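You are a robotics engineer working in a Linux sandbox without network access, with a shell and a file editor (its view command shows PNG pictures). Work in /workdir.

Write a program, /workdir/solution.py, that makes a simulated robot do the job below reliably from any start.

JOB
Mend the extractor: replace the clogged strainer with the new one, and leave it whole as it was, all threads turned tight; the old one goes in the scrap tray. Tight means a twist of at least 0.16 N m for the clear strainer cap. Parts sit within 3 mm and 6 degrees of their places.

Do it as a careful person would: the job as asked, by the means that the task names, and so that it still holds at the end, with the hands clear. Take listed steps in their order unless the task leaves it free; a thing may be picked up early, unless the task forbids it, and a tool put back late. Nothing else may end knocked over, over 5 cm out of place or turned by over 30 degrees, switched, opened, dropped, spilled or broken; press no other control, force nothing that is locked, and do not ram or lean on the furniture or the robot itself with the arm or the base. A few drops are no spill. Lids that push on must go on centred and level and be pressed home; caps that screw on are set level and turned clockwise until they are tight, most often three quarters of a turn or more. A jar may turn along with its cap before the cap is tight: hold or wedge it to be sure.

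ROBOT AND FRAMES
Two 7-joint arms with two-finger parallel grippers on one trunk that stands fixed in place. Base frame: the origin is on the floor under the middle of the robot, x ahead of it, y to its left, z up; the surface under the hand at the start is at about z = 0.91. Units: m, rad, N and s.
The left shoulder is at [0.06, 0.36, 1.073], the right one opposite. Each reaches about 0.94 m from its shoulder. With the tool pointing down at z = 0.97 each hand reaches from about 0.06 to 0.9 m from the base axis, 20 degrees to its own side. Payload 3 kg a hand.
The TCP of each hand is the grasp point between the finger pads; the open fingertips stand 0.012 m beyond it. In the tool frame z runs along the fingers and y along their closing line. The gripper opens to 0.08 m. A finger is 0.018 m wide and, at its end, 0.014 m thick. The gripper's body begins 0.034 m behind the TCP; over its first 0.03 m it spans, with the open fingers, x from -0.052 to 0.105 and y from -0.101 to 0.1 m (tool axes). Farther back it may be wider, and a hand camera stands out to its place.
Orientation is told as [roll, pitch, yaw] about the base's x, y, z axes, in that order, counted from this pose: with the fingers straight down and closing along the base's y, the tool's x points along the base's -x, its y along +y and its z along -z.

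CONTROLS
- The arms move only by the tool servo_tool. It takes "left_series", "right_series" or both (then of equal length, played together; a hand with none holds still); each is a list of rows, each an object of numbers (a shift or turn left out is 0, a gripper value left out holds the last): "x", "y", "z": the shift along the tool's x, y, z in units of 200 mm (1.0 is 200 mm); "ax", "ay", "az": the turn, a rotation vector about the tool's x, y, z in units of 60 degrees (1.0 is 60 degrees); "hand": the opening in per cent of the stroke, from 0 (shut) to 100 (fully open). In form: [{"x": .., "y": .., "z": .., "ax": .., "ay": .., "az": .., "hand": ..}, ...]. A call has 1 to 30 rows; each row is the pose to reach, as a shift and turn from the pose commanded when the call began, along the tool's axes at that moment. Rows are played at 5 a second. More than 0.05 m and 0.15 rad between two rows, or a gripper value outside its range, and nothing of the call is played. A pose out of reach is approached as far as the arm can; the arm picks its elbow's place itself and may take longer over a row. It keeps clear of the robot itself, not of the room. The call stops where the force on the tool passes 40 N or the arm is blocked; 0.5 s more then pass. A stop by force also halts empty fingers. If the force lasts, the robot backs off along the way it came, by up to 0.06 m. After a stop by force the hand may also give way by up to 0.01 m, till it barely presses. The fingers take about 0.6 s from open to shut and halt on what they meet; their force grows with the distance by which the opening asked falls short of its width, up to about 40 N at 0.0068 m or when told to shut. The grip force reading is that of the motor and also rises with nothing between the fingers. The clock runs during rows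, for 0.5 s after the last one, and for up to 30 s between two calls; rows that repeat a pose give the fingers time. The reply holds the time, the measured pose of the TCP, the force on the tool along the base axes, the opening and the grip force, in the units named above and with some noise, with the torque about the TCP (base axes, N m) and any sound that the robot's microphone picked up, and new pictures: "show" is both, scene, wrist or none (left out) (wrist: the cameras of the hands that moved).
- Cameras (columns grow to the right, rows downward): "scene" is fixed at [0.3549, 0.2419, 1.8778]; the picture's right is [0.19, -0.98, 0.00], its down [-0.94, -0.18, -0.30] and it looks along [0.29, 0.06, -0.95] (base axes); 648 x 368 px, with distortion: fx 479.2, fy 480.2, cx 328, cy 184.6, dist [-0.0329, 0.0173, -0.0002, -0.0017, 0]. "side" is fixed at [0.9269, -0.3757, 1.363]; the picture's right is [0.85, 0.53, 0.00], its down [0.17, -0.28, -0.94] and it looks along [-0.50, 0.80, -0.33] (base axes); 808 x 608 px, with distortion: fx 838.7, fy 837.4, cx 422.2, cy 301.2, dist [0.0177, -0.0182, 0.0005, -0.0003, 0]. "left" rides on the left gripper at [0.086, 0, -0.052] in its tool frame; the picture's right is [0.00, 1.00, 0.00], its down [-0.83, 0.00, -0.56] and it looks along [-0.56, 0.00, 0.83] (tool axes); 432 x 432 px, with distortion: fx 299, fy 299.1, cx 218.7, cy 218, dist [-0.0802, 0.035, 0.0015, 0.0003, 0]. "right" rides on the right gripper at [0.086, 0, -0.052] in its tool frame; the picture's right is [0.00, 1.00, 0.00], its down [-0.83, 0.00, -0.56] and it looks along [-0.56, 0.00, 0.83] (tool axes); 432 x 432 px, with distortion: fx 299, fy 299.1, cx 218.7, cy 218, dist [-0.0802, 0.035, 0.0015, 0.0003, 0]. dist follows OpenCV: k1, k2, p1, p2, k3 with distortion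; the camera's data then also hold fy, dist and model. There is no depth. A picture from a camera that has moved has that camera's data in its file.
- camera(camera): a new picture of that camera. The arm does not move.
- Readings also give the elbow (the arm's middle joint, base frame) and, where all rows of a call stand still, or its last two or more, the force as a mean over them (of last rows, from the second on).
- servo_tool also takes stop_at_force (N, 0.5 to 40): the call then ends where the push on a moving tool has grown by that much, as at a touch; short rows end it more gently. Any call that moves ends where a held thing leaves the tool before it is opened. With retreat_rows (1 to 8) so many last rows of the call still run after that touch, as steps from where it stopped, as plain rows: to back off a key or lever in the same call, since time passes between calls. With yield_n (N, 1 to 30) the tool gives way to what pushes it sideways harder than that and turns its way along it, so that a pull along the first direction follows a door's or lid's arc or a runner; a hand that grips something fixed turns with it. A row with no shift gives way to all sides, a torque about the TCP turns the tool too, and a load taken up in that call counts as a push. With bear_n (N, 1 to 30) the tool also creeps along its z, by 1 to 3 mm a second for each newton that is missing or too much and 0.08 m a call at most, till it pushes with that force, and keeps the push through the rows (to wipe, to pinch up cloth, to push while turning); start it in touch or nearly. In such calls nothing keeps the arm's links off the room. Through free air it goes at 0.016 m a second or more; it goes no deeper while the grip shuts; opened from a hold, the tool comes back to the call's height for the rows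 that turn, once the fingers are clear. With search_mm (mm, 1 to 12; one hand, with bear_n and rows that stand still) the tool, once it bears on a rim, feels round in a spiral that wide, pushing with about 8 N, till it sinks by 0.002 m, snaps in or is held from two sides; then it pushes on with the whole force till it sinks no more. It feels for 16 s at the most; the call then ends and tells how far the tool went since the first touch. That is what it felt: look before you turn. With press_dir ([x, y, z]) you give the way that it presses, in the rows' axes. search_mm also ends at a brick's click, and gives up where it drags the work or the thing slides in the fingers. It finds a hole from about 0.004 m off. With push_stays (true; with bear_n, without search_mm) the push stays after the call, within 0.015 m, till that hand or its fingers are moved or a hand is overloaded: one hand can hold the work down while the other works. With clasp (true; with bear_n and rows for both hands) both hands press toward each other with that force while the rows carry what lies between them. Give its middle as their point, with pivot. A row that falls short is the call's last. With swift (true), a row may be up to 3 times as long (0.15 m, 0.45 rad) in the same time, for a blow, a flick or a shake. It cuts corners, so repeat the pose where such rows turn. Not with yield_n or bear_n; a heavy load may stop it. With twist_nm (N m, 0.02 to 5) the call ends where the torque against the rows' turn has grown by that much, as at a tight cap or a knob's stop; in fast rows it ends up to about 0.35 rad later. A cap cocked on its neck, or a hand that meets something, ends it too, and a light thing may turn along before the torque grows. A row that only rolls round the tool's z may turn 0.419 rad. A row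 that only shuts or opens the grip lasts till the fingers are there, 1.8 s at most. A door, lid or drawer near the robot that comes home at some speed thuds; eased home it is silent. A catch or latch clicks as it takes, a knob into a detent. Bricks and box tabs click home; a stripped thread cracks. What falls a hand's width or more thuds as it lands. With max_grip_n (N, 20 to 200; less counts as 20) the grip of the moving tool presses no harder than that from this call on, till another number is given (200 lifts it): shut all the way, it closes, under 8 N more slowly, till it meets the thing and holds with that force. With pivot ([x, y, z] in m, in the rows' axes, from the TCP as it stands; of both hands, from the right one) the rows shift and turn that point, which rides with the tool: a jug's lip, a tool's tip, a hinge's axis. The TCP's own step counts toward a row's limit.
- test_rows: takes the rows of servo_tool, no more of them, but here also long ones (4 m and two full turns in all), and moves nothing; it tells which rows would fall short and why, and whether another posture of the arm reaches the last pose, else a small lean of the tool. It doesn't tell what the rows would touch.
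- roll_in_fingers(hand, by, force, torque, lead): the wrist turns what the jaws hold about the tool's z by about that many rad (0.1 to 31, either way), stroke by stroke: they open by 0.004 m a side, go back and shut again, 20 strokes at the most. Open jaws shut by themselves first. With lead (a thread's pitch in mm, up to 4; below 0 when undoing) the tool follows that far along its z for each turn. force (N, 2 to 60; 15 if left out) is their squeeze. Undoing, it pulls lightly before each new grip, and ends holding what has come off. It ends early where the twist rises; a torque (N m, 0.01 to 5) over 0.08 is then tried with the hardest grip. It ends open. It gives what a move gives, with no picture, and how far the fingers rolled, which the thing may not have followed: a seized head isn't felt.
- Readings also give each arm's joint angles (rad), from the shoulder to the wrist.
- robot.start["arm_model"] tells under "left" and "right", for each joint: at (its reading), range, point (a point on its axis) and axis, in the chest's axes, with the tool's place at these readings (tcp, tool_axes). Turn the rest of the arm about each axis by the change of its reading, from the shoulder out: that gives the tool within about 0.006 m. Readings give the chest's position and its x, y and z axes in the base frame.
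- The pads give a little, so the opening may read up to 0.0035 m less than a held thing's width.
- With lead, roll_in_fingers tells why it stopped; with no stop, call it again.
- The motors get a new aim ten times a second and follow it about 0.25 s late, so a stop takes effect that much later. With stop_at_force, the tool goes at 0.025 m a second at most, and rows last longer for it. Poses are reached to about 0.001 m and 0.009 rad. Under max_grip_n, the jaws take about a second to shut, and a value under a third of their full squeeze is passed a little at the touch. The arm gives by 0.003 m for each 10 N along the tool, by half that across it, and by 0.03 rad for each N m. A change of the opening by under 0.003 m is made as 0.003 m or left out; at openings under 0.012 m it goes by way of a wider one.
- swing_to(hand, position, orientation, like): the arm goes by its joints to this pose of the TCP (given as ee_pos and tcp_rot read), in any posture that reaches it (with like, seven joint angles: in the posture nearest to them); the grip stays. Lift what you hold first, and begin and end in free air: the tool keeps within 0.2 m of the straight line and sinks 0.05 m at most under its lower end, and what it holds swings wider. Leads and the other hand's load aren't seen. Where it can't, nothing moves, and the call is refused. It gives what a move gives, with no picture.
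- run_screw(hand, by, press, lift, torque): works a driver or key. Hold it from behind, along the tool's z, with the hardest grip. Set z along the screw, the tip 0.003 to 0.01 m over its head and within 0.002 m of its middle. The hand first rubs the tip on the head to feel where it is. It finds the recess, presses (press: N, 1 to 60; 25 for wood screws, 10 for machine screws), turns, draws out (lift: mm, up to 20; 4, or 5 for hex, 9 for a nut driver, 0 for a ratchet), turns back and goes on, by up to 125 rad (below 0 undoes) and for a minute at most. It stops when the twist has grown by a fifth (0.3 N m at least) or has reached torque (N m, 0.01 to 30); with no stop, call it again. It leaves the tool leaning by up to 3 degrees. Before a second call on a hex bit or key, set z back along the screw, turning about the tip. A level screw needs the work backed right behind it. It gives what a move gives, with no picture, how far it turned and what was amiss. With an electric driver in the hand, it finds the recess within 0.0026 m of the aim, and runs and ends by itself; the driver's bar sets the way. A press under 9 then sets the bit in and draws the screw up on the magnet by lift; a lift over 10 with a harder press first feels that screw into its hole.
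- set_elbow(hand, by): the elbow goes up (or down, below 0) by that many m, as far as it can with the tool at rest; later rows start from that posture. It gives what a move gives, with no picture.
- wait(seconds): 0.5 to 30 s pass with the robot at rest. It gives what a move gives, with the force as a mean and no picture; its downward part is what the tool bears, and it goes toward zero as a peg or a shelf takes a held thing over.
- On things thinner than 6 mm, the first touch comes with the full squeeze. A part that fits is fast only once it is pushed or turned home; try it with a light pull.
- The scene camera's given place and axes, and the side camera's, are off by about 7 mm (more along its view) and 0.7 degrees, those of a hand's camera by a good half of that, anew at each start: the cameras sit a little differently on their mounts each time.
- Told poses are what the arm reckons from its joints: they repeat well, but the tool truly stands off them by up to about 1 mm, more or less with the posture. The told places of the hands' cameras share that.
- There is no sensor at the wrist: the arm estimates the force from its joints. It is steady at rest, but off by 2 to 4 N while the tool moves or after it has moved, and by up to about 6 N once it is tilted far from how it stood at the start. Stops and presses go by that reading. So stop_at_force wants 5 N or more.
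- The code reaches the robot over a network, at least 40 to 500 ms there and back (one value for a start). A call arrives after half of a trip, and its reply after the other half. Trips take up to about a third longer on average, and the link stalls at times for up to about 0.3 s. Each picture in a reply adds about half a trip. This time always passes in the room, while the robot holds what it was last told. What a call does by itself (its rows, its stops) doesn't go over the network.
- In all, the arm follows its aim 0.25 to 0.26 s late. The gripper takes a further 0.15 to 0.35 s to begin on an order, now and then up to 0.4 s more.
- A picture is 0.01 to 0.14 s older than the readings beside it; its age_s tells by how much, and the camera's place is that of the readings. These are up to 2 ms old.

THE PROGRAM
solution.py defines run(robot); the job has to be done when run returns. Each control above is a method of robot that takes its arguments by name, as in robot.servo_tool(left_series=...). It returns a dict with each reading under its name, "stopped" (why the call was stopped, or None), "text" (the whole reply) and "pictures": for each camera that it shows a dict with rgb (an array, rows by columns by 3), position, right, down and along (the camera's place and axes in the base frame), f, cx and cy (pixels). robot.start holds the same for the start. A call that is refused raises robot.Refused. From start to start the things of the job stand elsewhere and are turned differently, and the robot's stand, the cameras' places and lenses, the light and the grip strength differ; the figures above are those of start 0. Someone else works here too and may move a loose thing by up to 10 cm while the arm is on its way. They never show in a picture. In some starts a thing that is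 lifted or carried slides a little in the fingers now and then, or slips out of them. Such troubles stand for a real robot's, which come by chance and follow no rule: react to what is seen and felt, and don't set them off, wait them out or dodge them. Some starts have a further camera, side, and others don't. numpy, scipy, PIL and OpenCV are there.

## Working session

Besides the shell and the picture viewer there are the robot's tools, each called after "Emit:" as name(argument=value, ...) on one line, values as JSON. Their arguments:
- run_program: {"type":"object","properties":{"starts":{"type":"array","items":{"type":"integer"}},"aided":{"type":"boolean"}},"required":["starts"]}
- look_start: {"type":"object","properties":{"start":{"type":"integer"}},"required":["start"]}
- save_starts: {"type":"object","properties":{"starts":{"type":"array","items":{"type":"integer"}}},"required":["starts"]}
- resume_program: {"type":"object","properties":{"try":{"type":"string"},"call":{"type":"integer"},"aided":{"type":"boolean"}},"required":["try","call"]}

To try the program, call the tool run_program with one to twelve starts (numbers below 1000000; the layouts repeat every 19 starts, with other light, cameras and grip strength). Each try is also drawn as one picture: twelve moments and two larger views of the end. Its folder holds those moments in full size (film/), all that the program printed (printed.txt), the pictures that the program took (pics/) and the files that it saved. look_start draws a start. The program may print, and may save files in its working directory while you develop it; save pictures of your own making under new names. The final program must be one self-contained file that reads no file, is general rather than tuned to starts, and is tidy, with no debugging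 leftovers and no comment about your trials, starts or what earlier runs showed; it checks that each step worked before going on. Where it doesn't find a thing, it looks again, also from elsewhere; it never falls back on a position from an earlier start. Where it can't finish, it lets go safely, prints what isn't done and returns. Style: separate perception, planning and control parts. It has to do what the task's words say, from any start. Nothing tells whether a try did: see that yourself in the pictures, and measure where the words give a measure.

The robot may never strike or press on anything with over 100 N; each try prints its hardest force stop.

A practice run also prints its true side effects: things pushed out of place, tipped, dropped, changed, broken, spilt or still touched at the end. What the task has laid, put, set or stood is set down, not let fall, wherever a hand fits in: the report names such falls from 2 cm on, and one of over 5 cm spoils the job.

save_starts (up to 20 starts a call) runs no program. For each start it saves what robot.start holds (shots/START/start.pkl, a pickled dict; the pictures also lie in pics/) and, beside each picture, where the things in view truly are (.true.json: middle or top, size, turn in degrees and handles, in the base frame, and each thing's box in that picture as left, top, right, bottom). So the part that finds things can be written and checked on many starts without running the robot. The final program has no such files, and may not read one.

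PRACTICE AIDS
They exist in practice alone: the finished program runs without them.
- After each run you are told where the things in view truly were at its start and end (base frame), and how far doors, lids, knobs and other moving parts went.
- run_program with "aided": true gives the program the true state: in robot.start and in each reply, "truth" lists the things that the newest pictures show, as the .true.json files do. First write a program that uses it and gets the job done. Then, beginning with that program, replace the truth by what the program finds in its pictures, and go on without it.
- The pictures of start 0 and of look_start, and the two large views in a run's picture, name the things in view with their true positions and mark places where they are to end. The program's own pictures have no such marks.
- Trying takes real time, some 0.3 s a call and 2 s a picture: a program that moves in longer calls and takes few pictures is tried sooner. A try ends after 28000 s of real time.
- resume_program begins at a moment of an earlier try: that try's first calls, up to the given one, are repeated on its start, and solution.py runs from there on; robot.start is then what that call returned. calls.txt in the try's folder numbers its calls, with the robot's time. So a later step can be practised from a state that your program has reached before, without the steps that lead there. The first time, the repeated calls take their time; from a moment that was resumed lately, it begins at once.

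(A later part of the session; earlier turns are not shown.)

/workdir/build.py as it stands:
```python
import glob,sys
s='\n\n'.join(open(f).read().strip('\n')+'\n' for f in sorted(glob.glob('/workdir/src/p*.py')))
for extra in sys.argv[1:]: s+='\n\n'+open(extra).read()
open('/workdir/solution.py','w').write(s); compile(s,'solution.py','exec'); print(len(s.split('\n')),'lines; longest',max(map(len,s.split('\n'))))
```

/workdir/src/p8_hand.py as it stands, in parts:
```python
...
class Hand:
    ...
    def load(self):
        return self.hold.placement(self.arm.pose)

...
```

View /workdir/runs/063_start543/film.png

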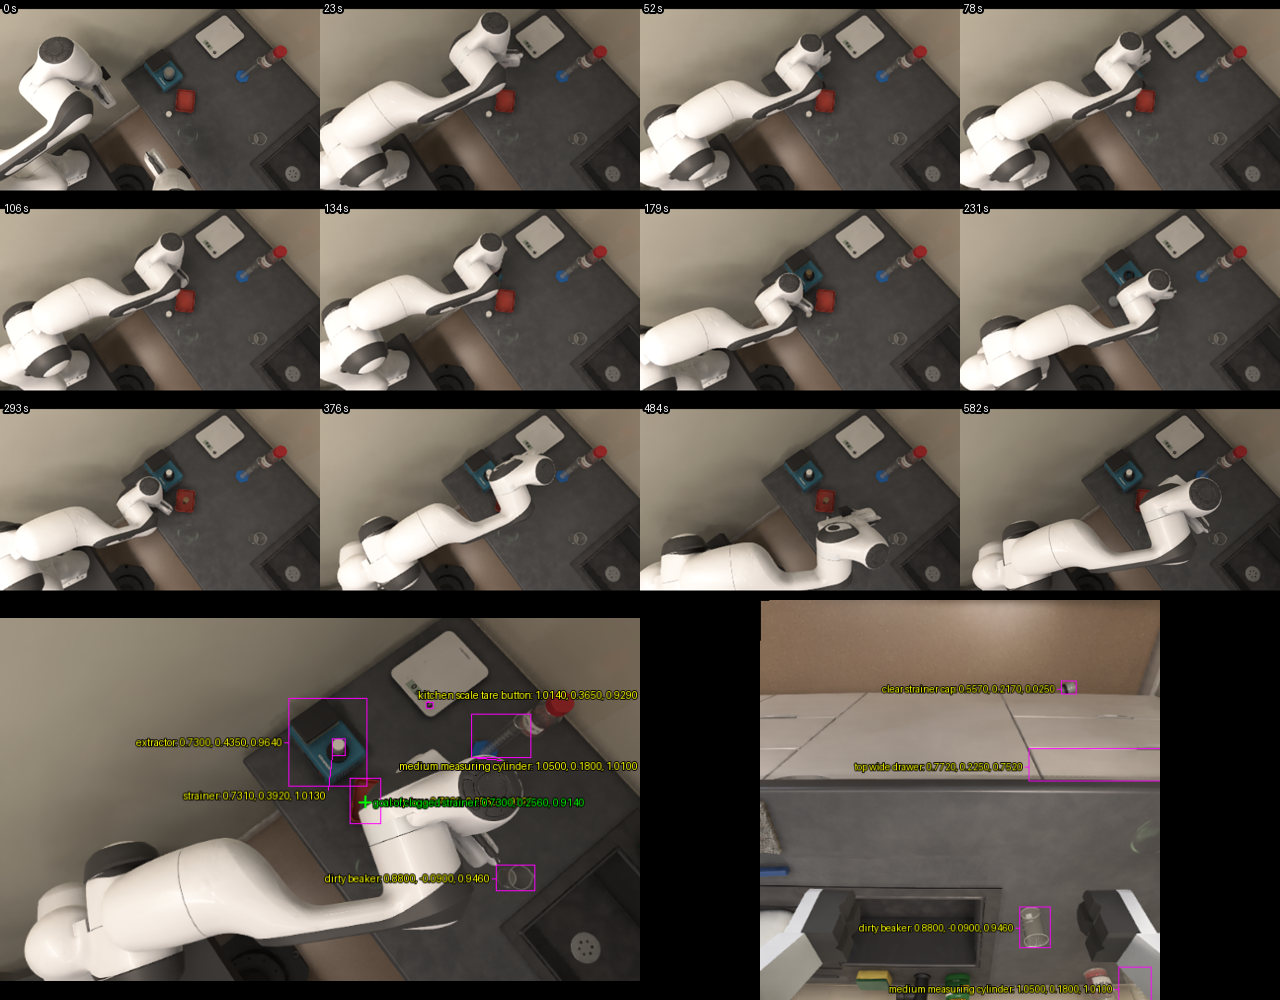

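```bash
cd /workdir && cut -c1-260 runs/063_start543/log.txt | grep -n -E "free_spots|set_down_poses cap|release|grip cap|lift|held thing" | tail -16; echo; grep -h -B3 -A1 "held thing" runs/0{13,16,19,28,41,63}_*/log.txt 2>/dev/null | grep -E "lift|held thing" | sed 's/stopped in row/row/; s/(left hand): the held thing left the tool; the commanded pose is now the measured one//' | cut -c1-170; grep -l "held thing" runs/0{40,51,52}_*/printed.txt
```

```text
12:  56.9 grip cap -> None | P([0.7297 0.3917 1.0273] y1.50 p0.00) w 0.0494 F [-1.3 -0.8 -0.8] Tz 0.12 hold -0.0003 0.0080 0.002 foot 0.0855 (4s)
24: 166.9 lift  -> None | P([0.7294 0.3919 1.0731] y1.50 p0.00) w 0.0494 F [-1.6 -0.2 -1.4] Tz -0.05 hold 0.0000 0.0080 0.000 foot 0.1313 (5s)
25: 166.9 free_spots cap -> [8: [0.6021 0.3444] [0.5981 0.4284]]  (0s)
26: 166.9 set_down_poses cap -> [46: P([0.6021 0.3444 0.9418] y0.30 p0.00) P([0.5981 0.4284 0.9418] y0.00 p0.00)]  (0s)
33: 188.2 release  -> None | P([0.602  0.3446 0.9984] y0.30 p-0.00) w 0.0733 F [-1.7 -0.4 -0.8] Tz -0.24  (3s)
40: 209.4 lift  -> None | P([0.7282 0.3916 1.0628] y0.90 p-0.00) w 0.0270 F [-1.5 -0.2 -1.6] Tz -0.11 hold 0.0001 0.0175 -0.008 foot 0.1085 (4s)
53: 231.1 release  -> None | P([0.7273 0.2526 1.0133] y1.00 p-0.02) w 0.0509 F [-2.2 -0.2 -0.2] Tz -0.01  (4s)
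61: 252.3 lift  -> None | P([0.6225 0.2506 0.9861] y0.20 p0.00) w 0.0266 F [-1.2 -1.6 -1.5] Tz -0.22 hold -0.0003 0.0161 0.005 foot 0.0333 (5s)
69: 276.3 release  -> None | P([0.7297 0.3925 1.0822] y0.19 p0.01) w 0.0505 F [-0.9 -0.8 -0.4] Tz 0.00  (2s)
75: 294.0 grip cap -> None | P([0.6013 0.3444 0.9422] y0.30 p-0.00) w 0.0494 F [-1.8  0.4 -1.7] Tz -0.06 hold 0.0003 0.0082 -0.003 foot 0.0002 (3s)
76: 297.8 lift  -> None | P([0.601  0.3441 0.9769] y0.30 p-0.00) w 0.0494 F [-2.5 -0.5 -2.2] Tz -0.17 hold 0.0003 0.0082 -0.003 foot 0.0349 (4s)
77: 307.1   stop stopped in row 15 (left hand): the held thing left the tool; the commanded pose is now the measured one [] P([0.7135 0.3869 1.1041] y1.35 p-0.00) [-1.8 -1.6  0. ]

 215.1 lift  -> None | P([0.7302 0.3897 1.064 ] y0.90 p0.00) w 0.0269 F [ 0.1  1.5 -2.3] Tz -0.11 hold 0.0002 0.0170 -0.000 foot 0.1088 (3s)
 216.5   stop row 4  [] P([0.72   0.3449 1.0801] y0.90 p-0.01) [-0.1  1.6 -1. ]
 299.4 lift  -> None | P([0.4894 0.38   0.9817] y0.10 p0.00) w 0.0499 F [-1.5 -0.5  0.5] Tz 0.04 hold -0.0003 0.0136 0.002 foot 0.0340 (5s)
 301.0   stop row 5  [] P([0.4927 0.381  1.0682] y0.14 p0.00) [-0.3  0.4  1.6]
 266.6 lift  -> None | P([0.4826 0.3904 0.9886] y0.20 p-0.01) w 0.0267 F [-1.2 -1.2  0.7] Tz -0.03 hold 0.0000 0.0167 -0.005 foot 0.0335 (4s)
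 268.1   stop row 4  [] P([0.5282 0.3907 1.0374] y0.20 p-0.00) [-1.  -1.7 -0.1]
 258.1   stop row 3  [] P([0.6023 0.1341 0.9883] y0.20 p0.01) [-1.4 -1.8 -0.1]
 258.1 lift SETBACK the arm stopped: row 3 
 199.9   stop row 3  [] P([0.6803 0.4419 1.0658] y0.90 p-0.00) [ 0.8 -0.4  0.7]
 199.9 lift SETBACK the arm stopped: row 3 
 297.8 lift  -> None | P([0.601  0.3441 0.9769] y0.30 p-0.00) w 0.0494 F [-2.5 -0.5 -2.2] Tz -0.17 hold 0.0003 0.0082 -0.003 foot 0.0349 (4s)
 307.1   stop row 15  [] P([0.7135 0.3869 1.1041] y1.35 p-0.00) [-1.8 -1.6  0. ]
 234.5   stop row 2  [] P([0.7295 0.3907 1.0667] y0.90 p-0.00) [0.1 0.3 0.2]
 234.5 lift SETBACK the arm stopped: row 2 
 292.9 lift  -> None | P([0.7314 0.3926 1.0646] y0.90 p0.00) w 0.0266 F [-0.7  0.6 -0.3] Tz -0.07 hold 0.0003 0.0170 0.014 foot 0.1081 (4s)
 294.7   stop row 1  [] P([0.7319 0.3932 1.0842] y0.90 p-0.00) [-0.6  2.5  1.3]
runs/040_start501/printed.txt
runs/040_start504/printed.txt
runs/040_start509/printed.txt
runs/051_start523/printed.txt
```

```bash
cd /workdir; python3 build.py dev/trace.py
```

```text
1926 lines; longest 235
```

Emit:
run_program(starts=[544,563,582])

```text
start 544: the program ran to its end; ended at 551 s after 285 calls; force stops 0; side effects: none; picture: runs/067_start544/film.png
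truly, at the start (base frame, m): strainer middle [0.309, 0.481, 0.938], turned 180.0 degrees; clear strainer cap middle [0.43, 0.492, 1.02], turned -90.0 degrees; clogged strainer middle [0.43, 0.492, 1.013], turned -90.0 degrees; scrap top [0.311, 0.337, 0.914], turned -158.0 degrees; dirty beaker middle [0.58, 0.01, 0.946], turned -30.0 degrees; extractor middle [0.43, 0.535, 0.964], turned -90.0 degrees; scrap tray middle [0.311, 0.337, 0.922], turned -158.0 degrees; medium measuring cylinder middle [0.75, 0.28, 1.01], turned -90.0 degrees
truly, at the end (base frame, m): strainer middle [0.429, 0.492, 1.013], turned -180.0 degrees; clear strainer cap middle [0.429, 0.491, 1.02], turned -44.0 degrees; clogged strainer middle [0.307, 0.336, 0.942], turned -132.0 degrees; scrap top [0.311, 0.337, 0.914], turned -158.0 degrees; extractor middle [0.429, 0.534, 0.964], turned -91.0 degrees; scrap tray middle [0.311, 0.337, 0.922], turned -158.0 degrees; kitchen scale tare button middle [0.714, 0.465, 0.929], slid to -0.0 (shut 0.0, open 0.002); medium measuring cylinder middle [0.75, 0.28, 1.01], turned -90.0 degrees; kitchen scale middle [0.8, 0.52, 0.919], turned -90.0 degrees
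truly, parts that move: kitchen scale tare button slides from 0 (shut) to 2 (open) mm: -0 at the start, -0 to -0 on the way, -0 at the end; middle wide drawer slides from 0 (shut) to 420 (open) mm: 0 at the start, 0 to 0 on the way, 0 at the end
The extractor is mended.

start 563: the program ran to its end; ended at 604 s after 287 calls; force stops 0; side effects: none; picture: runs/067_start563/film.png
truly, at the start (base frame, m): strainer middle [0.309, 0.481, 0.938], turned 180.0 degrees; clear strainer cap middle [0.43, 0.492, 1.02], turned -90.0 degrees; clogged strainer middle [0.43, 0.492, 1.013], turned -90.0 degrees; scrap top [0.311, 0.337, 0.914], turned -158.0 degrees; extractor middle [0.43, 0.535, 0.964], turned -90.0 degrees; dirty beaker middle [0.58, 0.01, 0.946], turned -30.0 degrees; scrap tray middle [0.311, 0.337, 0.922], turned -158.0 degrees; medium measuring cylinder middle [0.75, 0.28, 1.01], turned -90.0 degrees
truly, at the end (base frame, m): strainer middle [0.431, 0.492, 1.013], turned -180.0 degrees; clear strainer cap middle [0.43, 0.492, 1.02], turned -41.0 degrees; clogged strainer middle [0.307, 0.336, 0.942], turned -131.0 degrees; scrap top [0.311, 0.337, 0.914], turned -158.0 degrees; extractor middle [0.43, 0.535, 0.964], turned -90.0 degrees; scrap tray middle [0.311, 0.337, 0.922], turned -158.0 degrees; kitchen scale tare button middle [0.714, 0.465, 0.929], slid to -0.0 (shut 0.0, open 0.002); kitchen scale middle [0.8, 0.52, 0.919], turned -90.0 degrees
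truly, parts that move: kitchen scale tare button slides from 0 (shut) to 2 (open) mm: -0 at the start, -0 to -0 on the way, -0 at the end
The extractor is mended.

start 582: the program ran to its end; ended at 551 s after 313 calls; force stops 0; side effects: none; picture: runs/067_start582/film.png
truly, at the start (base frame, m): strainer middle [0.309, 0.481, 0.938], turned 180.0 degrees; clear strainer cap middle [0.43, 0.492, 1.02], turned -90.0 degrees; clogged strainer middle [0.43, 0.492, 1.013], turned -90.0 degrees; scrap top [0.311, 0.337, 0.914], turned -158.0 degrees; extractor middle [0.43, 0.535, 0.964], turned -90.0 degrees; dirty beaker middle [0.58, 0.01, 0.946], turned -30.0 degrees; scrap tray middle [0.311, 0.337, 0.922], turned -158.0 degrees; kitchen scale tare button middle [0.714, 0.465, 0.929], slid to -0.0 (shut 0.0, open 0.002)
truly, at the end (base frame, m): strainer middle [0.429, 0.493, 1.013], turned 179.0 degrees; clear strainer cap middle [0.43, 0.492, 1.02], turned -39.0 degrees; clogged strainer middle [0.307, 0.337, 0.942], turned -131.0 degrees; scrap top [0.311, 0.337, 0.914], turned -158.0 degrees; extractor middle [0.43, 0.535, 0.964], turned -90.0 degrees; scrap tray middle [0.311, 0.337, 0.922], turned -158.0 degrees; kitchen scale tare button middle [0.714, 0.465, 0.929], slid to -0.0 (shut 0.0, open 0.002); medium measuring cylinder middle [0.75, 0.28, 1.01], turned -90.0 degrees; kitchen scale middle [0.8, 0.52, 0.919], turned -90.0 degrees
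truly, parts that move: kitchen scale tare button slides from 0 (shut) to 2 (open) mm: -0 at the start, -0 to -0 on the way, -0 at the end; middle wide drawer slides from 0 (shut) to 420 (open) mm: 0 at the start, 0 to 0 on the way, 0 at the end; top wide drawer slides from 0 (shut) to 420 (open) mm: 0 at the start, 0 to 0 on the way, 0 at the end
The extractor is mended.
```

```bash
cd /workdir && for n in 544 563 582; do grep -E "unwind|elbow-wall|nip_up|first_reached|SETBACK|lower" runs/067_start$n/log.txt | sed 's/^[-0-9. ]\{30,\}//' | cut -c1-150; echo; done
python3 - <<'EOF'
import glob,re,collections,numpy as np
D=collections.defaultdict(list)
for f in glob.glob('/workdir/runs/06[37]_*/log.txt'):
    for m in re.finditer(r'(fit_near|fit_held|fit_freely) ([a-z ]+) -> S\(([-\d.]+)',open(f).read()): D[m.group(1),m.group(2)].append(float(m.group(3)))
for k,v in sorted(D.items()): print(k,len(v),np.sort(v)[:5],np.median(v))
EOF
grep -n "^MIN_" src/*.py
```

```text
  11.7   unwind [ 0.16 -0.57 -0.43  2.42 -0.23  1.26 -1.42] -> [-0.16 -0.52 -0.15  2.43 -0.07  1.23 -1.57] P([0.4305 0.4901 1.13  ] y-1.29 p-0.01) Non
  30.6   unwind [-0.86 -0.58  0.44  2.42  0.25  1.26  1.28] -> [-0.52 -0.52  0.16  2.43  0.09  1.23  1.42] P([0.4303 0.4902 1.1303] y1.84 p0.00) None
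  44.8 first_reached  -> P([0.4293 0.4921 1.0285] y1.50 p0.00) | P([0.3305 0.2719 1.2207] y0.00 p0.10) w 0.0802 F [0.2 1.2 1.2] Tz 0.03  (1s)
 176.9 first_reached  -> P([0.4653 0.3641 0.9435] y1.30 p0.00) | P([0.4286 0.4916 1.0733] y1.50 p0.00) w 0.0494 F [ 2.2  0.3 -0.7] Tz 0.04 hold 0.0000
 196.8 lower  -> -0.0011 | P([0.4653 0.3646 0.9424] y1.30 p0.00) w 0.0490 F [-0.8  0.6  0.7] Tz 0.02 hold 0.0000 0.0080 0.000 foot -0.0011 (19s)
 200.1 first_reached  -> P([0.4293 0.4921 1.0305] y0.90 p0.00) | P([0.4657 0.364  0.998 ] y1.30 p0.00) w 0.0733 F [ 0.  -0.1 -1.6] Tz -0.10  (0s)
 223.7 first_reached  -> P([0.3103 0.3377 0.959 ] y0.20 p-0.02) | P([0.4276 0.4933 1.0639] y0.91 p-0.00) w 0.0266 F [-0.9  0.6 -1. ] Tz 0.07 hold 0.00
 234.7   unwind [-0.07 -1.05  0.12  2.74  0.1   1.43  0.18] -> [-0.39 -1.12  0.34  2.73  0.3   1.49 -0.06] P([0.3099 0.3381 1.1301] y0.20 p-0.02) None
 236.1   unwind [-0.39 -1.12  0.34  2.73  0.3   1.49 -0.06] -> [-0.57 -1.18  0.45  2.72  0.41  1.55 -0.19] P([0.3097 0.3378 1.1305] y0.20 p-0.02) None
 237.2   unwind [-0.57 -1.18  0.45  2.72  0.41  1.55 -0.19] -> [-0.74 -1.26  0.54  2.7   0.52  1.62 -0.32] P([0.3097 0.3381 1.1306] y0.20 p-0.02) None
 246.4 first_reached  -> P([0.3059 0.3365 0.9599] y0.20 p-0.01) | P([0.3103 0.3375 1.0026] y0.20 p-0.02) w 0.0266 F [ 0.2 -0.5  0.2] Tz 0.03 hold -0.0
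 256.8 lower  -> -0.0012 | P([0.306  0.3365 0.9587] y0.20 p-0.02) w 0.0266 F [0.3 0.1 0.4] Tz 0.04 hold -0.0012 0.0173 -0.014 foot 0.0028 (9s)
 260.3 first_reached  -> P([0.3089 0.481  0.9558] y0.20 p-0.10) | P([0.3053 0.3366 1.0134] y0.20 p-0.02) w 0.0505 F [ 0.   0.9 -0.8] Tz -0.06  (0s)
 302.8 lower  -> -0.0004 | P([0.429  0.4921 1.0302] y0.20 p-0.08) w 0.0266 F [-0.6 -0.4  1.1] Tz 0.01 hold 0.0014 0.0170 -0.076 foot 0.0746 (12s)
 305.8 first_reached  -> P([0.4642 0.3645 0.9433] y1.30 p0.00) | P([0.4286 0.4918 1.0855] y0.20 p-0.08) w 0.0505 F [ 0.3 -0.1 -0.7] Tz 0.05  (0s)
 308.1   unwind [-1.5  -0.98  0.86  2.43  0.74  1.45 -0.78] -> [-1.12 -0.72  0.63  2.46  0.46  1.25 -0.53] P([0.4285 0.4918 1.1306] y0.20 p-0.08) None
 309.6   unwind [-1.12 -0.72  0.63  2.46  0.46  1.25 -0.53] -> [-0.72 -0.6   0.32  2.48  0.22  1.17 -0.32] P([0.4288 0.4913 1.1305] y0.20 p-0.08) None
 311.1   unwind [-0.72 -0.6   0.32  2.48  0.22  1.17 -0.32] -> [-0.47 -0.57  0.11  2.49  0.08  1.15 -0.2 ] P([0.4286 0.4914 1.1306] y0.21 p-0.08) None
 318.2   unwind [-0.57 -0.55  0.48  2.39  0.26  1.25  1.06] -> [-0.18 -0.49  0.14  2.4   0.07  1.22  1.22] P([0.4639 0.3647 1.1308] y1.30 p-0.00) None
 360.9 lower  -> 0.0002 | P([0.429  0.4905 1.0374] y1.50 p0.02) w 0.0486 F [-0.7  0.4  0.6] Tz 0.23 hold -0.0014 0.0087 0.022 foot 0.0932 (13s)
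nip_up  -> 0.0100 | P([0.4293 0.4919 1.0344] y0.98 p0.00) w 0.0657 F [ 0.9  0.1 -0.6] Tz -0.02 hold 0.0000 0.0120 0.000 foot 0.0869 (45s)
nip_up  -> 0.7800 | P([0.4285 0.4912 1.0338] y0.13 p-0.01) w 0.0657 F [-0.7 -0.5  0. ] Tz -0.07 hold 0.0000 0.0121 0.000 foot 0.0861 (7s)
 550.9 elbow-wall, j1, j3, j7: min [-0.5849 -1.499  -0.45   -1.426 ] max [-0.255  0.164  1.084  1.276]

  44.5 first_reached  -> P([0.431  0.4924 1.0285] y1.50 p0.00) | P([0.3318 0.2722 1.2205] y0.00 p0.10) w 0.0802 F [-0.2  0.4 -0.5] Tz -0.06  (1s)
  53.6   unwind [-0.84 -0.56  0.42  2.42  0.24  1.26  0.94] -> [-0.48 -0.52  0.11  2.43  0.06  1.23  1.1 ] P([0.4315 0.4923 1.1306] y1.50 p0.00) None
 196.8 first_reached  -> P([0.471  0.3684 0.9436] y1.30 p0.00) | P([0.4295 0.4924 1.0727] y1.50 p0.01) w 0.0494 F [-1.4  2.  -2.3] Tz -0.02 hold 0.000
 215.8 lower  -> 0.0004 | P([0.4706 0.3673 0.9417] y1.30 p-0.01) w 0.0494 F [-0.8  1.5  1. ] Tz 0.11 hold -0.0015 0.0059 -0.009 foot 0.0004 (18s)
 219.9 first_reached  -> P([0.431  0.4924 1.0305] y0.90 p0.00) | P([0.4704 0.3673 0.9973] y1.30 p-0.01) w 0.0733 F [-0.8 -0.9 -1.1] Tz 0.00  (0s)
 245.2 first_reached  -> P([0.3129 0.3383 0.9605] y0.20 p0.00) | P([0.4307 0.4924 1.0654] y0.89 p0.01) w 0.0270 F [-0.8  0.7 -2.2] Tz -0.12 hold 0.000
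 256.6   unwind [-0.02 -1.02  0.07  2.73  0.06  1.43  0.22] -> [-0.38 -1.08  0.33  2.71  0.29  1.49 -0.04] P([0.3138 0.3379 1.1301] y0.20 p0.00) None
 258.3   unwind [-0.38 -1.08  0.33  2.71  0.29  1.49 -0.04] -> [-0.56 -1.14  0.44  2.7   0.4   1.54 -0.17] P([0.314  0.3374 1.131 ] y0.20 p0.00) None
 259.7   unwind [-0.56 -1.14  0.44  2.7   0.4   1.54 -0.17] -> [-0.73 -1.22  0.54  2.69  0.5   1.62 -0.3 ] P([0.3137 0.3376 1.1308] y0.20 p0.00) None
 269.2 first_reached  -> P([0.3077 0.3369 0.9605] y0.20 p0.00) | P([0.3135 0.3378 1.0048] y0.20 p0.00) w 0.0270 F [-2.   1.1  2. ] Tz -0.01 hold 0.000
 280.7 lower  -> -0.0005 | P([0.308  0.3367 0.96  ] y0.20 p0.01) w 0.0270 F [-2.3  1.1  1.3] Tz 0.16 hold 0.0002 0.0180 0.005 foot 0.0035 (10s)
 284.7 first_reached  -> P([0.31   0.4819 0.9557] y0.20 p-0.10) | P([0.3074 0.3369 1.0149] y0.20 p0.01) w 0.0509 F [-0.8 -0.3 -0.6] Tz -0.12  (0s)
 330.7 lower  -> 0.0002 | P([0.4324 0.4925 1.0306] y0.20 p-0.09) w 0.0266 F [-0.4  1.4  1.4] Tz -0.20 hold 0.0023 0.0168 -0.081 foot 0.0752 (15s)
 333.9 first_reached  -> P([0.4713 0.3684 0.9431] y1.30 p0.00) | P([0.4319 0.4928 1.0855] y0.20 p-0.08) w 0.0505 F [ 0.3 -0.9 -0.9] Tz -0.05  (1s)
 336.9   unwind [-1.48 -0.96  0.86  2.43  0.72  1.42 -0.76] -> [-1.12 -0.72  0.64  2.46  0.46  1.24 -0.53] P([0.4316 0.4928 1.1308] y0.20 p-0.08) None
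 338.6   unwind [-1.12 -0.72  0.64  2.46  0.46  1.24 -0.53] -> [-0.72 -0.6   0.32  2.48  0.21  1.16 -0.32] P([0.4316 0.493  1.1309] y0.20 p-0.08) None
 340.3   unwind [-0.72 -0.6   0.32  2.48  0.21  1.16 -0.32] -> [-0.47 -0.57  0.11  2.48  0.07  1.14 -0.2 ] P([0.4316 0.4924 1.131 ] y0.20 p-0.08) None
 348.4   unwind [-0.58 -0.52  0.48  2.38  0.25  1.25  1.06] -> [-0.16 -0.47  0.12  2.39  0.06  1.22  1.23] P([0.4704 0.3676 1.1303] y1.30 p0.00) None
 394.9 lower  -> 0.0077 | P([0.4315 0.4924 1.0442] y1.50 p0.00) w 0.0494 F [0.2 1.5 0.7] Tz -0.07 hold 0.0001 0.0080 0.002 foot 0.1007 (14s)
nip_up  -> 0.0300 | P([0.4309 0.4915 1.0334] y-0.50 p0.01) w 0.0657 F [-0.5  1.4 -0.3] Tz -0.07 hold 0.0000 0.0096 0.000 foot 0.0884 (51s)
nip_up  -> 0.6500 | P([0.4303 0.4918 1.0332] y-0.98 p-0.00) w 0.0661 F [ 0.4 -0.2  0.6] Tz 0.00 hold 0.0000 0.0117 0.000 foot 0.0860 (13s)
 589.2   unwind [ 0.26 -0.53 -0.55  2.35 -0.28  1.27 -2.23] -> [-0.11 -0.46 -0.24  2.36 -0.1   1.23 -2.38] P([0.4445 0.5153 1.1346] y-2.09 p-0.00) Non
 604.0 elbow-wall, j1, j3, j7: min [-0.5802 -1.475  -0.548  -2.232 ] max [-0.2335  0.258   1.038   1.3   ]

  26.0   unwind [-0.82 -0.57  0.4   2.42  0.22  1.26  1.3 ] -> [-0.52 -0.52  0.15  2.43  0.08  1.23  1.43] P([0.4296 0.4917 1.131 ] y1.84 p0.00) None
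  39.0 first_reached  -> P([0.4298 0.4927 1.0281] y1.50 p0.00) | P([0.3308 0.2722 1.2203] y0.01 p0.10) w 0.0800 F [ 0.8 -1.5 -0.5] Tz -0.03  (1s)
 167.9 first_reached  -> P([0.4618 0.3647 0.9431] y1.30 p0.00) | P([0.4296 0.4913 1.0729] y1.50 p-0.00) w 0.0496 F [ 0.7 -0.7 -2.2] Tz -0.22 hold 0.00
 187.1 lower  -> -0.0008 | P([0.4617 0.3639 0.9423] y1.30 p-0.00) w 0.0496 F [ 0.6 -0.7  0.2] Tz -0.12 hold 0.0000 0.0080 0.000 foot -0.0008 (18s)
 190.1 first_reached  -> P([0.4298 0.4927 1.0301] y0.90 p0.00) | P([0.4615 0.3646 0.9975] y1.30 p-0.00) w 0.0736 F [ 1.1 -1.1 -0.5] Tz -0.07  (0s)
 211.7 first_reached  -> P([0.3103 0.3383 0.9592] y0.20 p-0.00) | P([0.4292 0.492  1.0635] y0.91 p-0.00) w 0.0269 F [ 1.1 -0.6 -1.2] Tz -0.22 hold -0.
 222.4   unwind [-0.02 -1.04  0.08  2.74  0.07  1.44  0.21] -> [-0.37 -1.1   0.32  2.73  0.28  1.49 -0.04] P([0.3099 0.3384 1.1297] y0.20 p-0.01) None
 223.7   unwind [-0.37 -1.1   0.32  2.73  0.28  1.49 -0.04] -> [-0.68 -1.22  0.51  2.7   0.48  1.6  -0.27] P([0.3097 0.3384 1.1296] y0.20 p-0.01) None
 232.9 first_reached  -> P([0.3067 0.3369 0.9592] y0.20 p-0.00) | P([0.3101 0.3386 1.0034] y0.20 p-0.01) w 0.0266 F [ 0.2 -1.5  0.6] Tz -0.04 hold -0.
 242.8 lower  -> -0.0007 | P([0.3065 0.3366 0.9585] y0.20 p0.00) w 0.0266 F [ 0.3 -0.8 -0.5] Tz -0.03 hold -0.0002 0.0171 -0.003 foot 0.0033 (9s)
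 245.8 first_reached  -> P([0.3092 0.4821 0.9549] y0.20 p-0.10) | P([0.3057 0.3368 1.0135] y0.20 p0.00) w 0.0506 F [-0.3 -1.5 -2.3] Tz -0.12  (0s)
 285.6 lower  -> -0.0004 | P([0.4297 0.4928 1.0304] y0.20 p-0.09) w 0.0266 F [ 1.6 -0.8  0.4] Tz -0.09 hold 0.0011 0.0176 -0.080 foot 0.0746 (11s)
 288.4 first_reached  -> P([0.4618 0.3654 0.9427] y1.30 p0.00) | P([0.4297 0.4926 1.0856] y0.19 p-0.09) w 0.0506 F [ 0.6 -1.3  0.2] Tz -0.11  (0s)
 290.6   unwind [-1.48 -0.96  0.85  2.43  0.73  1.43 -0.78] -> [-1.12 -0.72  0.63  2.47  0.46  1.24 -0.55] P([0.4298 0.4932 1.1301] y0.19 p-0.09) None
 292.0   unwind [-1.12 -0.72  0.63  2.47  0.46  1.24 -0.55] -> [-0.72 -0.6   0.32  2.49  0.22  1.16 -0.34] P([0.4297 0.4932 1.1296] y0.19 p-0.08) None
 293.4   unwind [-0.72 -0.6   0.32  2.49  0.22  1.16 -0.34] -> [-0.47 -0.57  0.1   2.49  0.08  1.14 -0.22] P([0.4298 0.4928 1.1299] y0.19 p-0.09) None
 300.4   unwind [-0.57 -0.56  0.48  2.4   0.26  1.26  1.06] -> [-0.19 -0.49  0.15  2.4   0.07  1.23  1.22] P([0.4621 0.3658 1.131 ] y1.30 p-0.00) None
 341.2 lower  -> 0.0077 | P([0.4291 0.4929 1.0433] y1.50 p0.00) w 0.0493 F [ 0.5 -1.6  0.2] Tz -0.04 hold -0.0004 0.0075 0.000 foot 0.1007 (11s)
nip_up  -> 0.0300 | P([0.4298 0.492  1.0335] y0.83 p-0.00) w 0.0659 F [ 0.8 -2.1 -0.3] Tz 0.00 hold 0.0000 0.0091 0.000 foot 0.0893 (32s)
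nip_up  -> 0.7600 | P([0.4305 0.4923 1.0334] y0.39 p0.00) w 0.0659 F [-0.7 -0.6  0.1] Tz -0.02 hold 0.0000 0.0128 0.000 foot 0.0854 (28s)
 538.0   unwind [ 0.26 -0.54 -0.55  2.36 -0.29  1.27 -2.23] -> [-0.11 -0.47 -0.24  2.37 -0.11  1.23 -2.38] P([0.4423 0.5147 1.1335] y-2.10 p-0.00) Non
 550.7 elbow-wall, j1, j3, j7: min [-0.5826 -1.482  -0.552  -2.231 ] max [-0.2316  0.264   1.04    1.295 ]

('fit_freely', 'cap') 11 [0.62 0.63 0.64 0.67 0.67] 0.67
('fit_held', 'cap') 35 [0.45 0.5  0.5  0.5  0.51] 0.59
('fit_held', 'clogged strainer') 28 [0.6  0.61 0.62 0.62 0.63] 0.64
('fit_held', 'new strainer') 24 [0.6  0.67 0.67 0.68 0.69] 0.72
('fit_near', 'cap') 101 [0.49 0.57 0.59 0.6  0.61] 0.79
('fit_near', 'clogged strainer') 71 [0.49 0.5  0.51 0.52 0.53] 0.67
('fit_near', 'flange') 23 [0.63 0.71 0.72 0.73 0.73] 0.79
('fit_near', 'flange with cap') 14 [0.11 0.83 0.84 0.84 0.85] 0.86
('fit_near', 'new strainer') 48 [0.62 0.62 0.66 0.67 0.68] 0.85
src/p3_scene.py:1:MIN_EXTRACTOR_SCORE = 0.5
src/p3_scene.py:2:MIN_TRAY_SCORE = 0.6
src/p4_find.py:1:MIN_PART_SCORE = 0.4         # where a part is expected
src/p4_find.py:2:MIN_FOUND_SCORE = 0.47       # where it is sought
src/p4_find.py:3:MIN_CLEAR_SCORE = 0.73       # where one picture has to do
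src/p4_find.py:4:MIN_HELD_SCORE = 0.3
```

```bash
cd /workdir; cat dev/x_cases.py dev/x_drop1.py; grep -h -A1 "lower  -> 0.00[4-9].*foot 0.\(09\|10\)" runs/06[37]_*/log.txt | cut -c1-140
```

```text
CASES = [2, 2, 3, 0]
def prepare_test(robot, job):
    rng = np.random.default_rng(int(robot.start['pictures']['left']['rgb'].astype(np.int64).sum()))
    cases = CASES if 'CASES' in globals() else [0, 1, 2, 3]
    plan = {int(rng.choice(cases)): float(rng.choice([.1, .15, .2, .25, .3, .4, .5, .65]))}
    moved = [None, 'new', 'tray', 'ex0', 'ex1', 'ex2', 'ex3'][rng.integers(7)] if 'MOVED' in globals() else None
    if moved: plan = dict(list(plan.items())[:1])
    print('PLAN', plan, moved)
    stage = {'k': -1}
    def shift():
        a = rng.uniform(0, 6.28); d = rng.uniform(.04, .08) * np.array([np.cos(a), -abs(np.sin(a)) if moved[:2] == 'ex' else np.sin(a)])
        note('FORCED BELIEF', moved, d); return d
    for k, n in enumerate(['take_cap_off', 'discard_old_strainer', 'insert_new_strainer', 'screw_cap_on']):
        def wrap(f, k):
            def g():
                sc = job.scene
                if stage['k'] != k:
                    if moved == 'new' and k == 2: sc.parts[NEW].centre[:2] += shift()
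                    if moved == 'tray' and k == 1: sc.tray = Footprint(sc.tray.xy + shift(), sc.tray.yaw)
                    if moved == 'ex%d' % k: sc.move_extractor(Footprint(sc.extractor.xy + shift(), sc.extractor.yaw))
                stage['k'] = k; return f()
            return g
        setattr(job, n, wrap(getattr(job, n), k))
    travel = job.hand.travel
    def forced(goal, opening=None):
        h = job.hand
        if h.part and stage['k'] in plan:
            share = plan.pop(stage['k'])
            poses = through([h.arm.pose] + sagged(job.scene, h.route_to(goal), h.points()), .005, .045); n = int(round(share * len(poses)))
            if n: h.arm.play(poses[:n])
            rest = poses[n:n + 3] if share else []
            rest = rest + [(rest or [h.arm.pose])[-1]] * 2
            h.arm.play(rest, h.part.width + .007)
            note('FORCED DROP', h.part.name, share, brief(h.arm.pose))
            h.arm.set_fingers(0.0)
            raise Setback('forced drop')
        return travel(goal, opening)
    job.hand.travel = forced
 320.0 lower  -> 0.0076 | P([0.6805 0.4413 1.0443] y1.50 p-0.01) w 0.0496 F [ 0.3 -0.5  0.1] Tz 0.00 hold 0.0003 0.0078 -0.007 foot 0.1006 (
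 324.5   stop stopped in row 5 (left hand): it sank and bears again, or is held from two sides; the commanded pose is now the measured one [
--
 340.3 lower  -> 0.0072 | P([0.7301 0.3924 1.0435] y1.50 p0.00) w 0.0495 F [ 1.7 -1.4  0. ] Tz -0.03 hold 0.0003 0.0081 0.004 foot 0.1002 (1
 352.9   stop stopped in row 5 (left hand): it sank and bears again, or is held from two sides; the commanded pose is now the measured one [
--
 376.6 lower  -> 0.0075 | P([0.728  0.3916 1.0429] y1.50 p0.01) w 0.0495 F [-1.   1.6 -0.3] Tz 0.08 hold 0.0001 0.0074 -0.000 foot 0.1005 (1
 382.4   stop stopped in row 5 (left hand): it sank and bears again, or is held from two sides; the commanded pose is now the measured one [
--
 394.9 lower  -> 0.0077 | P([0.4315 0.4924 1.0442] y1.50 p0.00) w 0.0494 F [0.2 1.5 0.7] Tz -0.07 hold 0.0001 0.0080 0.002 foot 0.1007 (14s)
 399.4   stop stopped in row 5 (left hand): it sank and bears again, or is held from two sides; the commanded pose is now the measured one [
--
 341.2 lower  -> 0.0077 | P([0.4291 0.4929 1.0433] y1.50 p0.00) w 0.0493 F [ 0.5 -1.6  0.2] Tz -0.04 hold -0.0004 0.0075 0.000 foot 0.1007 (
 344.6   stop stopped in row 5 (left hand): it sank and bears again, or is held from two sides; the commanded pose is now the measured one [
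```

```bash
cd /workdir && python3 - <<'EOF'
import glob,re,json,numpy as np
np.set_printoptions(precision=1,suppress=True)
NECK={n:[t['centre'][:2] for t in json.load(open(f'/workdir/shots/{n}/pics/000_scene.true.json'))['things'] if t['name']=='clear strainer cap'][0] for n in range(19)}
for run in ('016','019','028','063','067'):
    o=[]
    for f in sorted(glob.glob(f'/workdir/runs/{run}_*/log.txt')):
        s=open(f).read()
        m=re.findall(r'lower  -> ([-\d.]+) \| P\(\[(.*?)\] y1\.[45]\d .*?hold (\S+) .*foot (0\.(?:09|10)\d+)',s)
        if not m: continue
        gap,p,hx,foot=m[-1]; p=np.array(p.split(),float)
        e=re.findall(r'nip_up  -> \S+ \| P\(\[(.*?)\]',s)
        st=re.findall(r'start_thread  -> None \| P\(\[(.*?)\]',s)
        o.append('%s%s hx%.1f d%s'%(f.split('start')[1][:3],'*' if float(gap)>.004 else ' ',1e3*float(hx),1e3*(p[:2]-NECK[int(f.split('start')[1].split('/')[0])%19])))
    print(run,' | '.join(o))
EOF
sed -n '/^def fit_held/,/^def [a-gi-z]/p' src/p4_find.py; grep -A8 "^def hold_differs" src/*.py
```

```text
016 215* hx1.3 d[ 0.5 -0.9] | 216  hx-1.0 d[-1.2 -1. ] | 217  hx0.2 d[-0.2 -0.2] | 218* hx0.3 d[ 0.2 -0.2] | 219* hx-0.0 d[ 1.  -0.8] | 224* hx-0.3 d[0.7 0.3] | 227  hx-0.1 d[-0.1 -0.3] | 229  hx-0.7 d[-0.1 -0.2] | 231* hx1.0 d[ 1.  -2.3] | 232* hx-0.1 d[-1.2 -1.3] | 233  hx1.9 d[-0.2 -0.1]
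019 301* hx0.2 d[ 0.8 -2.1] | 302* hx-0.6 d[ 0.8 -2.5] | 303  hx1.5 d[ 0.3 -0.5] | 304* hx0.3 d[0.3 1.2] | 305* hx-0.0 d[1.3 0.3] | 306  hx0.1 d[ 0.4 -0.2] | 307  hx1.9 d[-0.7 -1.1] | 308  hx-1.2 d[-0.3 -2.2] | 309  hx-0.7 d[-0.3 -0.8] | 310* hx0.0 d[1.5 0.3]
028 401  hx-1.7 d[-0.4 -1.3] | 402  hx0.0 d[ 0.5 -0.2] | 403  hx-2.1 d[ 0.3 -0.4] | 404  hx0.1 d[ 0.  -1.1] | 405  hx1.4 d[0.  0.1] | 406  hx-0.4 d[ 0.4 -1.1] | 407* hx0.4 d[-0.6  0.5] | 408  hx-0.6 d[ 0.3 -1.7] | 409  hx-1.1 d[ 0.1 -0.5] | 410  hx1.8 d[-0.6 -1.6]
063 541* hx0.3 d[ 0.5 -0.7] | 542  hx0.4 d[ 0.2 -0.2] | 545* hx0.3 d[0.1 0.4] | 546* hx0.1 d[-2.  -0.4] | 547  hx-0.2 d[-0.1 -0.9] | 548  hx-1.9 d[-0.8 -1.6] | 549  hx0.5 d[-0.8  0.6] | 550  hx-1.6 d[ 0.2 -1.8]
067 544  hx-1.4 d[-1.  -1.5] | 563* hx0.1 d[1.5 0.4] | 582* hx-0.4 d[-0.9  0.9]
def fit_held(view, part, pose, hold):
    """A part between the fingers. The farther it would have slid or swivelled, the better that has to fit."""
    expected = hold.placement(pose)

    def best_within(shift, swivel):
        slides = lattice(span(shift, 0.0015), span(shift, 0.0015), span(swivel, 0.05))
        placements = [Hold(hold.x + x, hold.z + z, hold.lean + lean).placement(pose) for x, z, lean in slides]
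        return fit_part([view], part, np.array([p.centre for p in placements]),
                        np.array([p.axis for p in placements]), HELD_FREEDOM, pose.axes)

    def merit(sighting):
        return (sighting.score - 0.6 * angle_between(sighting.placement.axis, expected.axis)
                - 12 * np.linalg.norm(sighting.placement.centre - expected.centre))

    return max((best_within(*reach) for reach in ((0, 0), (0.003, 0), (0.006, 0.15), (0.012, 0.4))), key=merit)


def busy_places(views, part, scene, xy):
src/p4_find.py:def hold_differs(part, hold, other):
src/p4_find.py-    """Whether two holds differ by more than one picture can be wrong."""
src/p4_find.py-    foot_shift = other.x - hold.x - (other.lean - hold.lean) * part.height / 2
src/p4_find.py-    return abs(foot_shift) > 0.0013 or abs(other.z - hold.z) > 0.0025 or abs(other.lean - hold.lean) > 0.05
```

```bash
cd /workdir && echo "CASES = [1, 2, 2, 3]" > dev/x_cases.py && python3 build.py dev/trace.py dev/x_cases.py dev/x_drop1.py
```

```text
1968 lines; longest 235
```

Emit:
run_program(starts=[601,620,639,658])

```text
start 601: the program ran to its end; ended at 810 s after 414 calls; force stops 0; side effects: none; picture: runs/068_start601/film.png
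truly, at the start (base frame, m): strainer middle [0.309, 0.481, 0.938], turned 180.0 degrees; clear strainer cap middle [0.43, 0.492, 1.02], turned -90.0 degrees; clogged strainer middle [0.43, 0.492, 1.013], turned -90.0 degrees; scrap top [0.311, 0.337, 0.914], turned -158.0 degrees; extractor middle [0.43, 0.535, 0.964], turned -90.0 degrees; dirty beaker middle [0.58, 0.01, 0.946], turned -30.0 degrees; scrap tray middle [0.311, 0.337, 0.922], turned -158.0 degrees; medium measuring cylinder middle [0.75, 0.28, 1.01], turned -90.0 degrees; kitchen scale tare button middle [0.714, 0.465, 0.929], slid to -0.0 (shut 0.0, open 0.002)
truly, at the end (base frame, m): strainer middle [0.428, 0.491, 1.013], turned -90.0 degrees; clear strainer cap middle [0.429, 0.491, 1.02], turned -41.0 degrees; clogged strainer middle [0.309, 0.337, 0.942], turned -131.0 degrees; scrap top [0.311, 0.337, 0.914], turned -158.0 degrees; extractor middle [0.429, 0.534, 0.964], turned -90.0 degrees; scrap tray middle [0.311, 0.337, 0.922], turned -158.0 degrees; kitchen scale tare button middle [0.714, 0.465, 0.929], slid to -0.0 (shut 0.0, open 0.002); medium measuring cylinder middle [0.75, 0.28, 1.01], turned -90.0 degrees; kitchen scale middle [0.8, 0.52, 0.919], turned -90.0 degrees
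truly, parts that move: kitchen scale tare button slides from 0 (shut) to 2 (open) mm: -0 at the start, -0 to -0 on the way, -0 at the end; top wide drawer slides from 0 (shut) to 420 (open) mm: 0 at the start, 0 to 0 on the way, 0 at the end; middle wide drawer slides from 0 (shut) to 420 (open) mm: 0 at the start, 0 to 0 on the way, 0 at the end
PLAN {2: 0.1} None
Setback: forced drop.
Setback: the new strainer has to be taken anew.
Setback: the new strainer has to be taken anew.
The extractor is mended.

start 620: the program ran to its end; ended at 938 s after 439 calls; force stops 0; side effects: none; picture: runs/068_start620/film.png
truly, at the start (base frame, m): strainer middle [0.309, 0.481, 0.938], turned 180.0 degrees; clear strainer cap middle [0.43, 0.492, 1.02], turned -90.0 degrees; clogged strainer middle [0.43, 0.492, 1.013], turned -90.0 degrees; scrap top [0.311, 0.337, 0.914], turned -158.0 degrees; dirty beaker middle [0.58, 0.01, 0.946], turned -30.0 degrees; extractor middle [0.43, 0.535, 0.964], turned -90.0 degrees; medium measuring cylinder middle [0.75, 0.28, 1.01], turned -90.0 degrees; scrap tray middle [0.311, 0.337, 0.922], turned -158.0 degrees
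truly, at the end (base frame, m): strainer middle [0.43, 0.492, 1.013], turned 68.0 degrees; clear strainer cap middle [0.43, 0.492, 1.02], turned -81.0 degrees; clogged strainer middle [0.311, 0.337, 0.942], turned 145.0 degrees; scrap top [0.312, 0.337, 0.914], turned -158.0 degrees; extractor middle [0.43, 0.535, 0.964], turned -90.0 degrees; scrap tray middle [0.312, 0.337, 0.922], turned -158.0 degrees; kitchen scale tare button middle [0.714, 0.465, 0.929], slid to -0.0 (shut 0.0, open 0.002); medium measuring cylinder middle [0.75, 0.28, 1.01], turned -90.0 degrees; kitchen scale middle [0.8, 0.52, 0.919], turned -90.0 degrees
truly, parts that move: kitchen scale tare button slides from 0 (shut) to 2 (open) mm: -0 at the start, -0 to -0 on the way, -0 at the end; middle wide drawer slides from 0 (shut) to 420 (open) mm: 0 at the start, 0 to 0 on the way, 0 at the end; top wide drawer slides from 0 (shut) to 420 (open) mm: 0 at the start, 0 to 0 on the way, 0 at the end
PLAN {2: 0.4} None
Setback: something is under the clogged strainer.
Setback: something is under the clogged strainer.
Setback: something is under the clogged strainer.
Setback: something is under the clogged strainer.
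Setback: forced drop.
Setback: room had to be made round the new strainer.
Setback: the new strainer has to be taken anew.
The extractor is mended.

start 639: the program ran to its end; ended at 418 s after 232 calls; force stops 0; side effects: ex clogged was dropped, not set down; picture: runs/068_start639/film.png
truly, at the start (base frame, m): strainer middle [0.309, 0.481, 0.938], turned 180.0 degrees; clear strainer cap middle [0.43, 0.492, 1.02], turned -90.0 degrees; clogged strainer middle [0.43, 0.492, 1.013], turned -90.0 degrees; scrap top [0.311, 0.337, 0.914], turned -158.0 degrees; extractor middle [0.43, 0.535, 0.964], turned -90.0 degrees; dirty beaker middle [0.58, 0.01, 0.946], turned -30.0 degrees; scrap tray middle [0.311, 0.337, 0.922], turned -158.0 degrees; medium measuring cylinder middle [0.75, 0.28, 1.01], turned -90.0 degrees
truly, at the end (base frame, m): strainer middle [0.309, 0.481, 0.938], turned 180.0 degrees; clear strainer cap middle [0.463, 0.363, 0.935], turned -49.0 degrees; clogged strainer middle [0.436, 0.397, 0.923], turned -22.0 degrees; scrap top [0.311, 0.337, 0.914], turned -158.0 degrees; extractor middle [0.43, 0.535, 0.964], turned -90.0 degrees; scrap tray middle [0.311, 0.337, 0.922], turned -158.0 degrees; kitchen scale tare button middle [0.714, 0.465, 0.929], slid to -0.0 (shut 0.0, open 0.002); kitchen scale middle [0.8, 0.52, 0.919], turned -90.0 degrees
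truly, parts that move: kitchen scale tare button slides from 0 (shut) to 2 (open) mm: -0 at the start, -0 to -0 on the way, -0 at the end
PLAN {1: 0.2} None
Setback: forced drop.
Setback: the fingers can't get round the clogged strainer.
Setback: the arm stopped: stopped in row 7 (left hand): the arm was blocked; the commanded pose is now the measured one.
Setback: the fingers can't get round the clogged strainer.
Setback: the arm stopped: stopped in row 16 (left hand): the arm was blocked (forearm on something outside); the commanded pose is now the measured one.
Not done: putting the clogged strainer in the tray; putting the new strainer in; screwing the cap on.

start 658: the program ran to its end; ended at 805 s after 389 calls; force stops 0; side effects: none; picture: runs/068_start658/film.png
truly, at the start (base frame, m): strainer middle [0.309, 0.481, 0.938], turned 180.0 degrees; clear strainer cap middle [0.43, 0.492, 1.02], turned -90.0 degrees; clogged strainer middle [0.43, 0.492, 1.013], turned -90.0 degrees; scrap top [0.311, 0.337, 0.914], turned -158.0 degrees; extractor middle [0.43, 0.535, 0.964], turned -90.0 degrees; dirty beaker middle [0.58, 0.01, 0.946], turned -30.0 degrees; scrap tray middle [0.311, 0.337, 0.922], turned -158.0 degrees; medium measuring cylinder middle [0.75, 0.28, 1.01], turned -90.0 degrees
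truly, at the end (base frame, m): strainer middle [0.43, 0.49, 1.013], turned -98.0 degrees; clear strainer cap middle [0.43, 0.491, 1.02], turned -38.0 degrees; clogged strainer middle [0.307, 0.336, 0.942], turned -132.0 degrees; scrap top [0.311, 0.337, 0.914], turned -158.0 degrees; extractor middle [0.43, 0.534, 0.964], turned -91.0 degrees; scrap tray middle [0.311, 0.337, 0.922], turned -158.0 degrees; kitchen scale tare button middle [0.714, 0.465, 0.929], slid to -0.0 (shut 0.0, open 0.002); medium measuring cylinder middle [0.75, 0.28, 1.01], turned -90.0 degrees; kitchen scale middle [0.8, 0.52, 0.919], turned -90.0 degrees
truly, parts that move: kitchen scale tare button slides from 0 (shut) to 2 (open) mm: -0 at the start, -0 to -0 on the way, -0 at the end; top wide drawer slides from 0 (shut) to 420 (open) mm: 0 at the start, 0 to 0 on the way, 0 at the end; middle wide drawer slides from 0 (shut) to 420 (open) mm: 0 at the start, 0 to 0 on the way, 0 at the end
PLAN {2: 0.2} None
Setback: forced drop.
Setback: room had to be made round the new strainer.
Setback: the new strainer has to be taken anew.
The extractor is mended.
```

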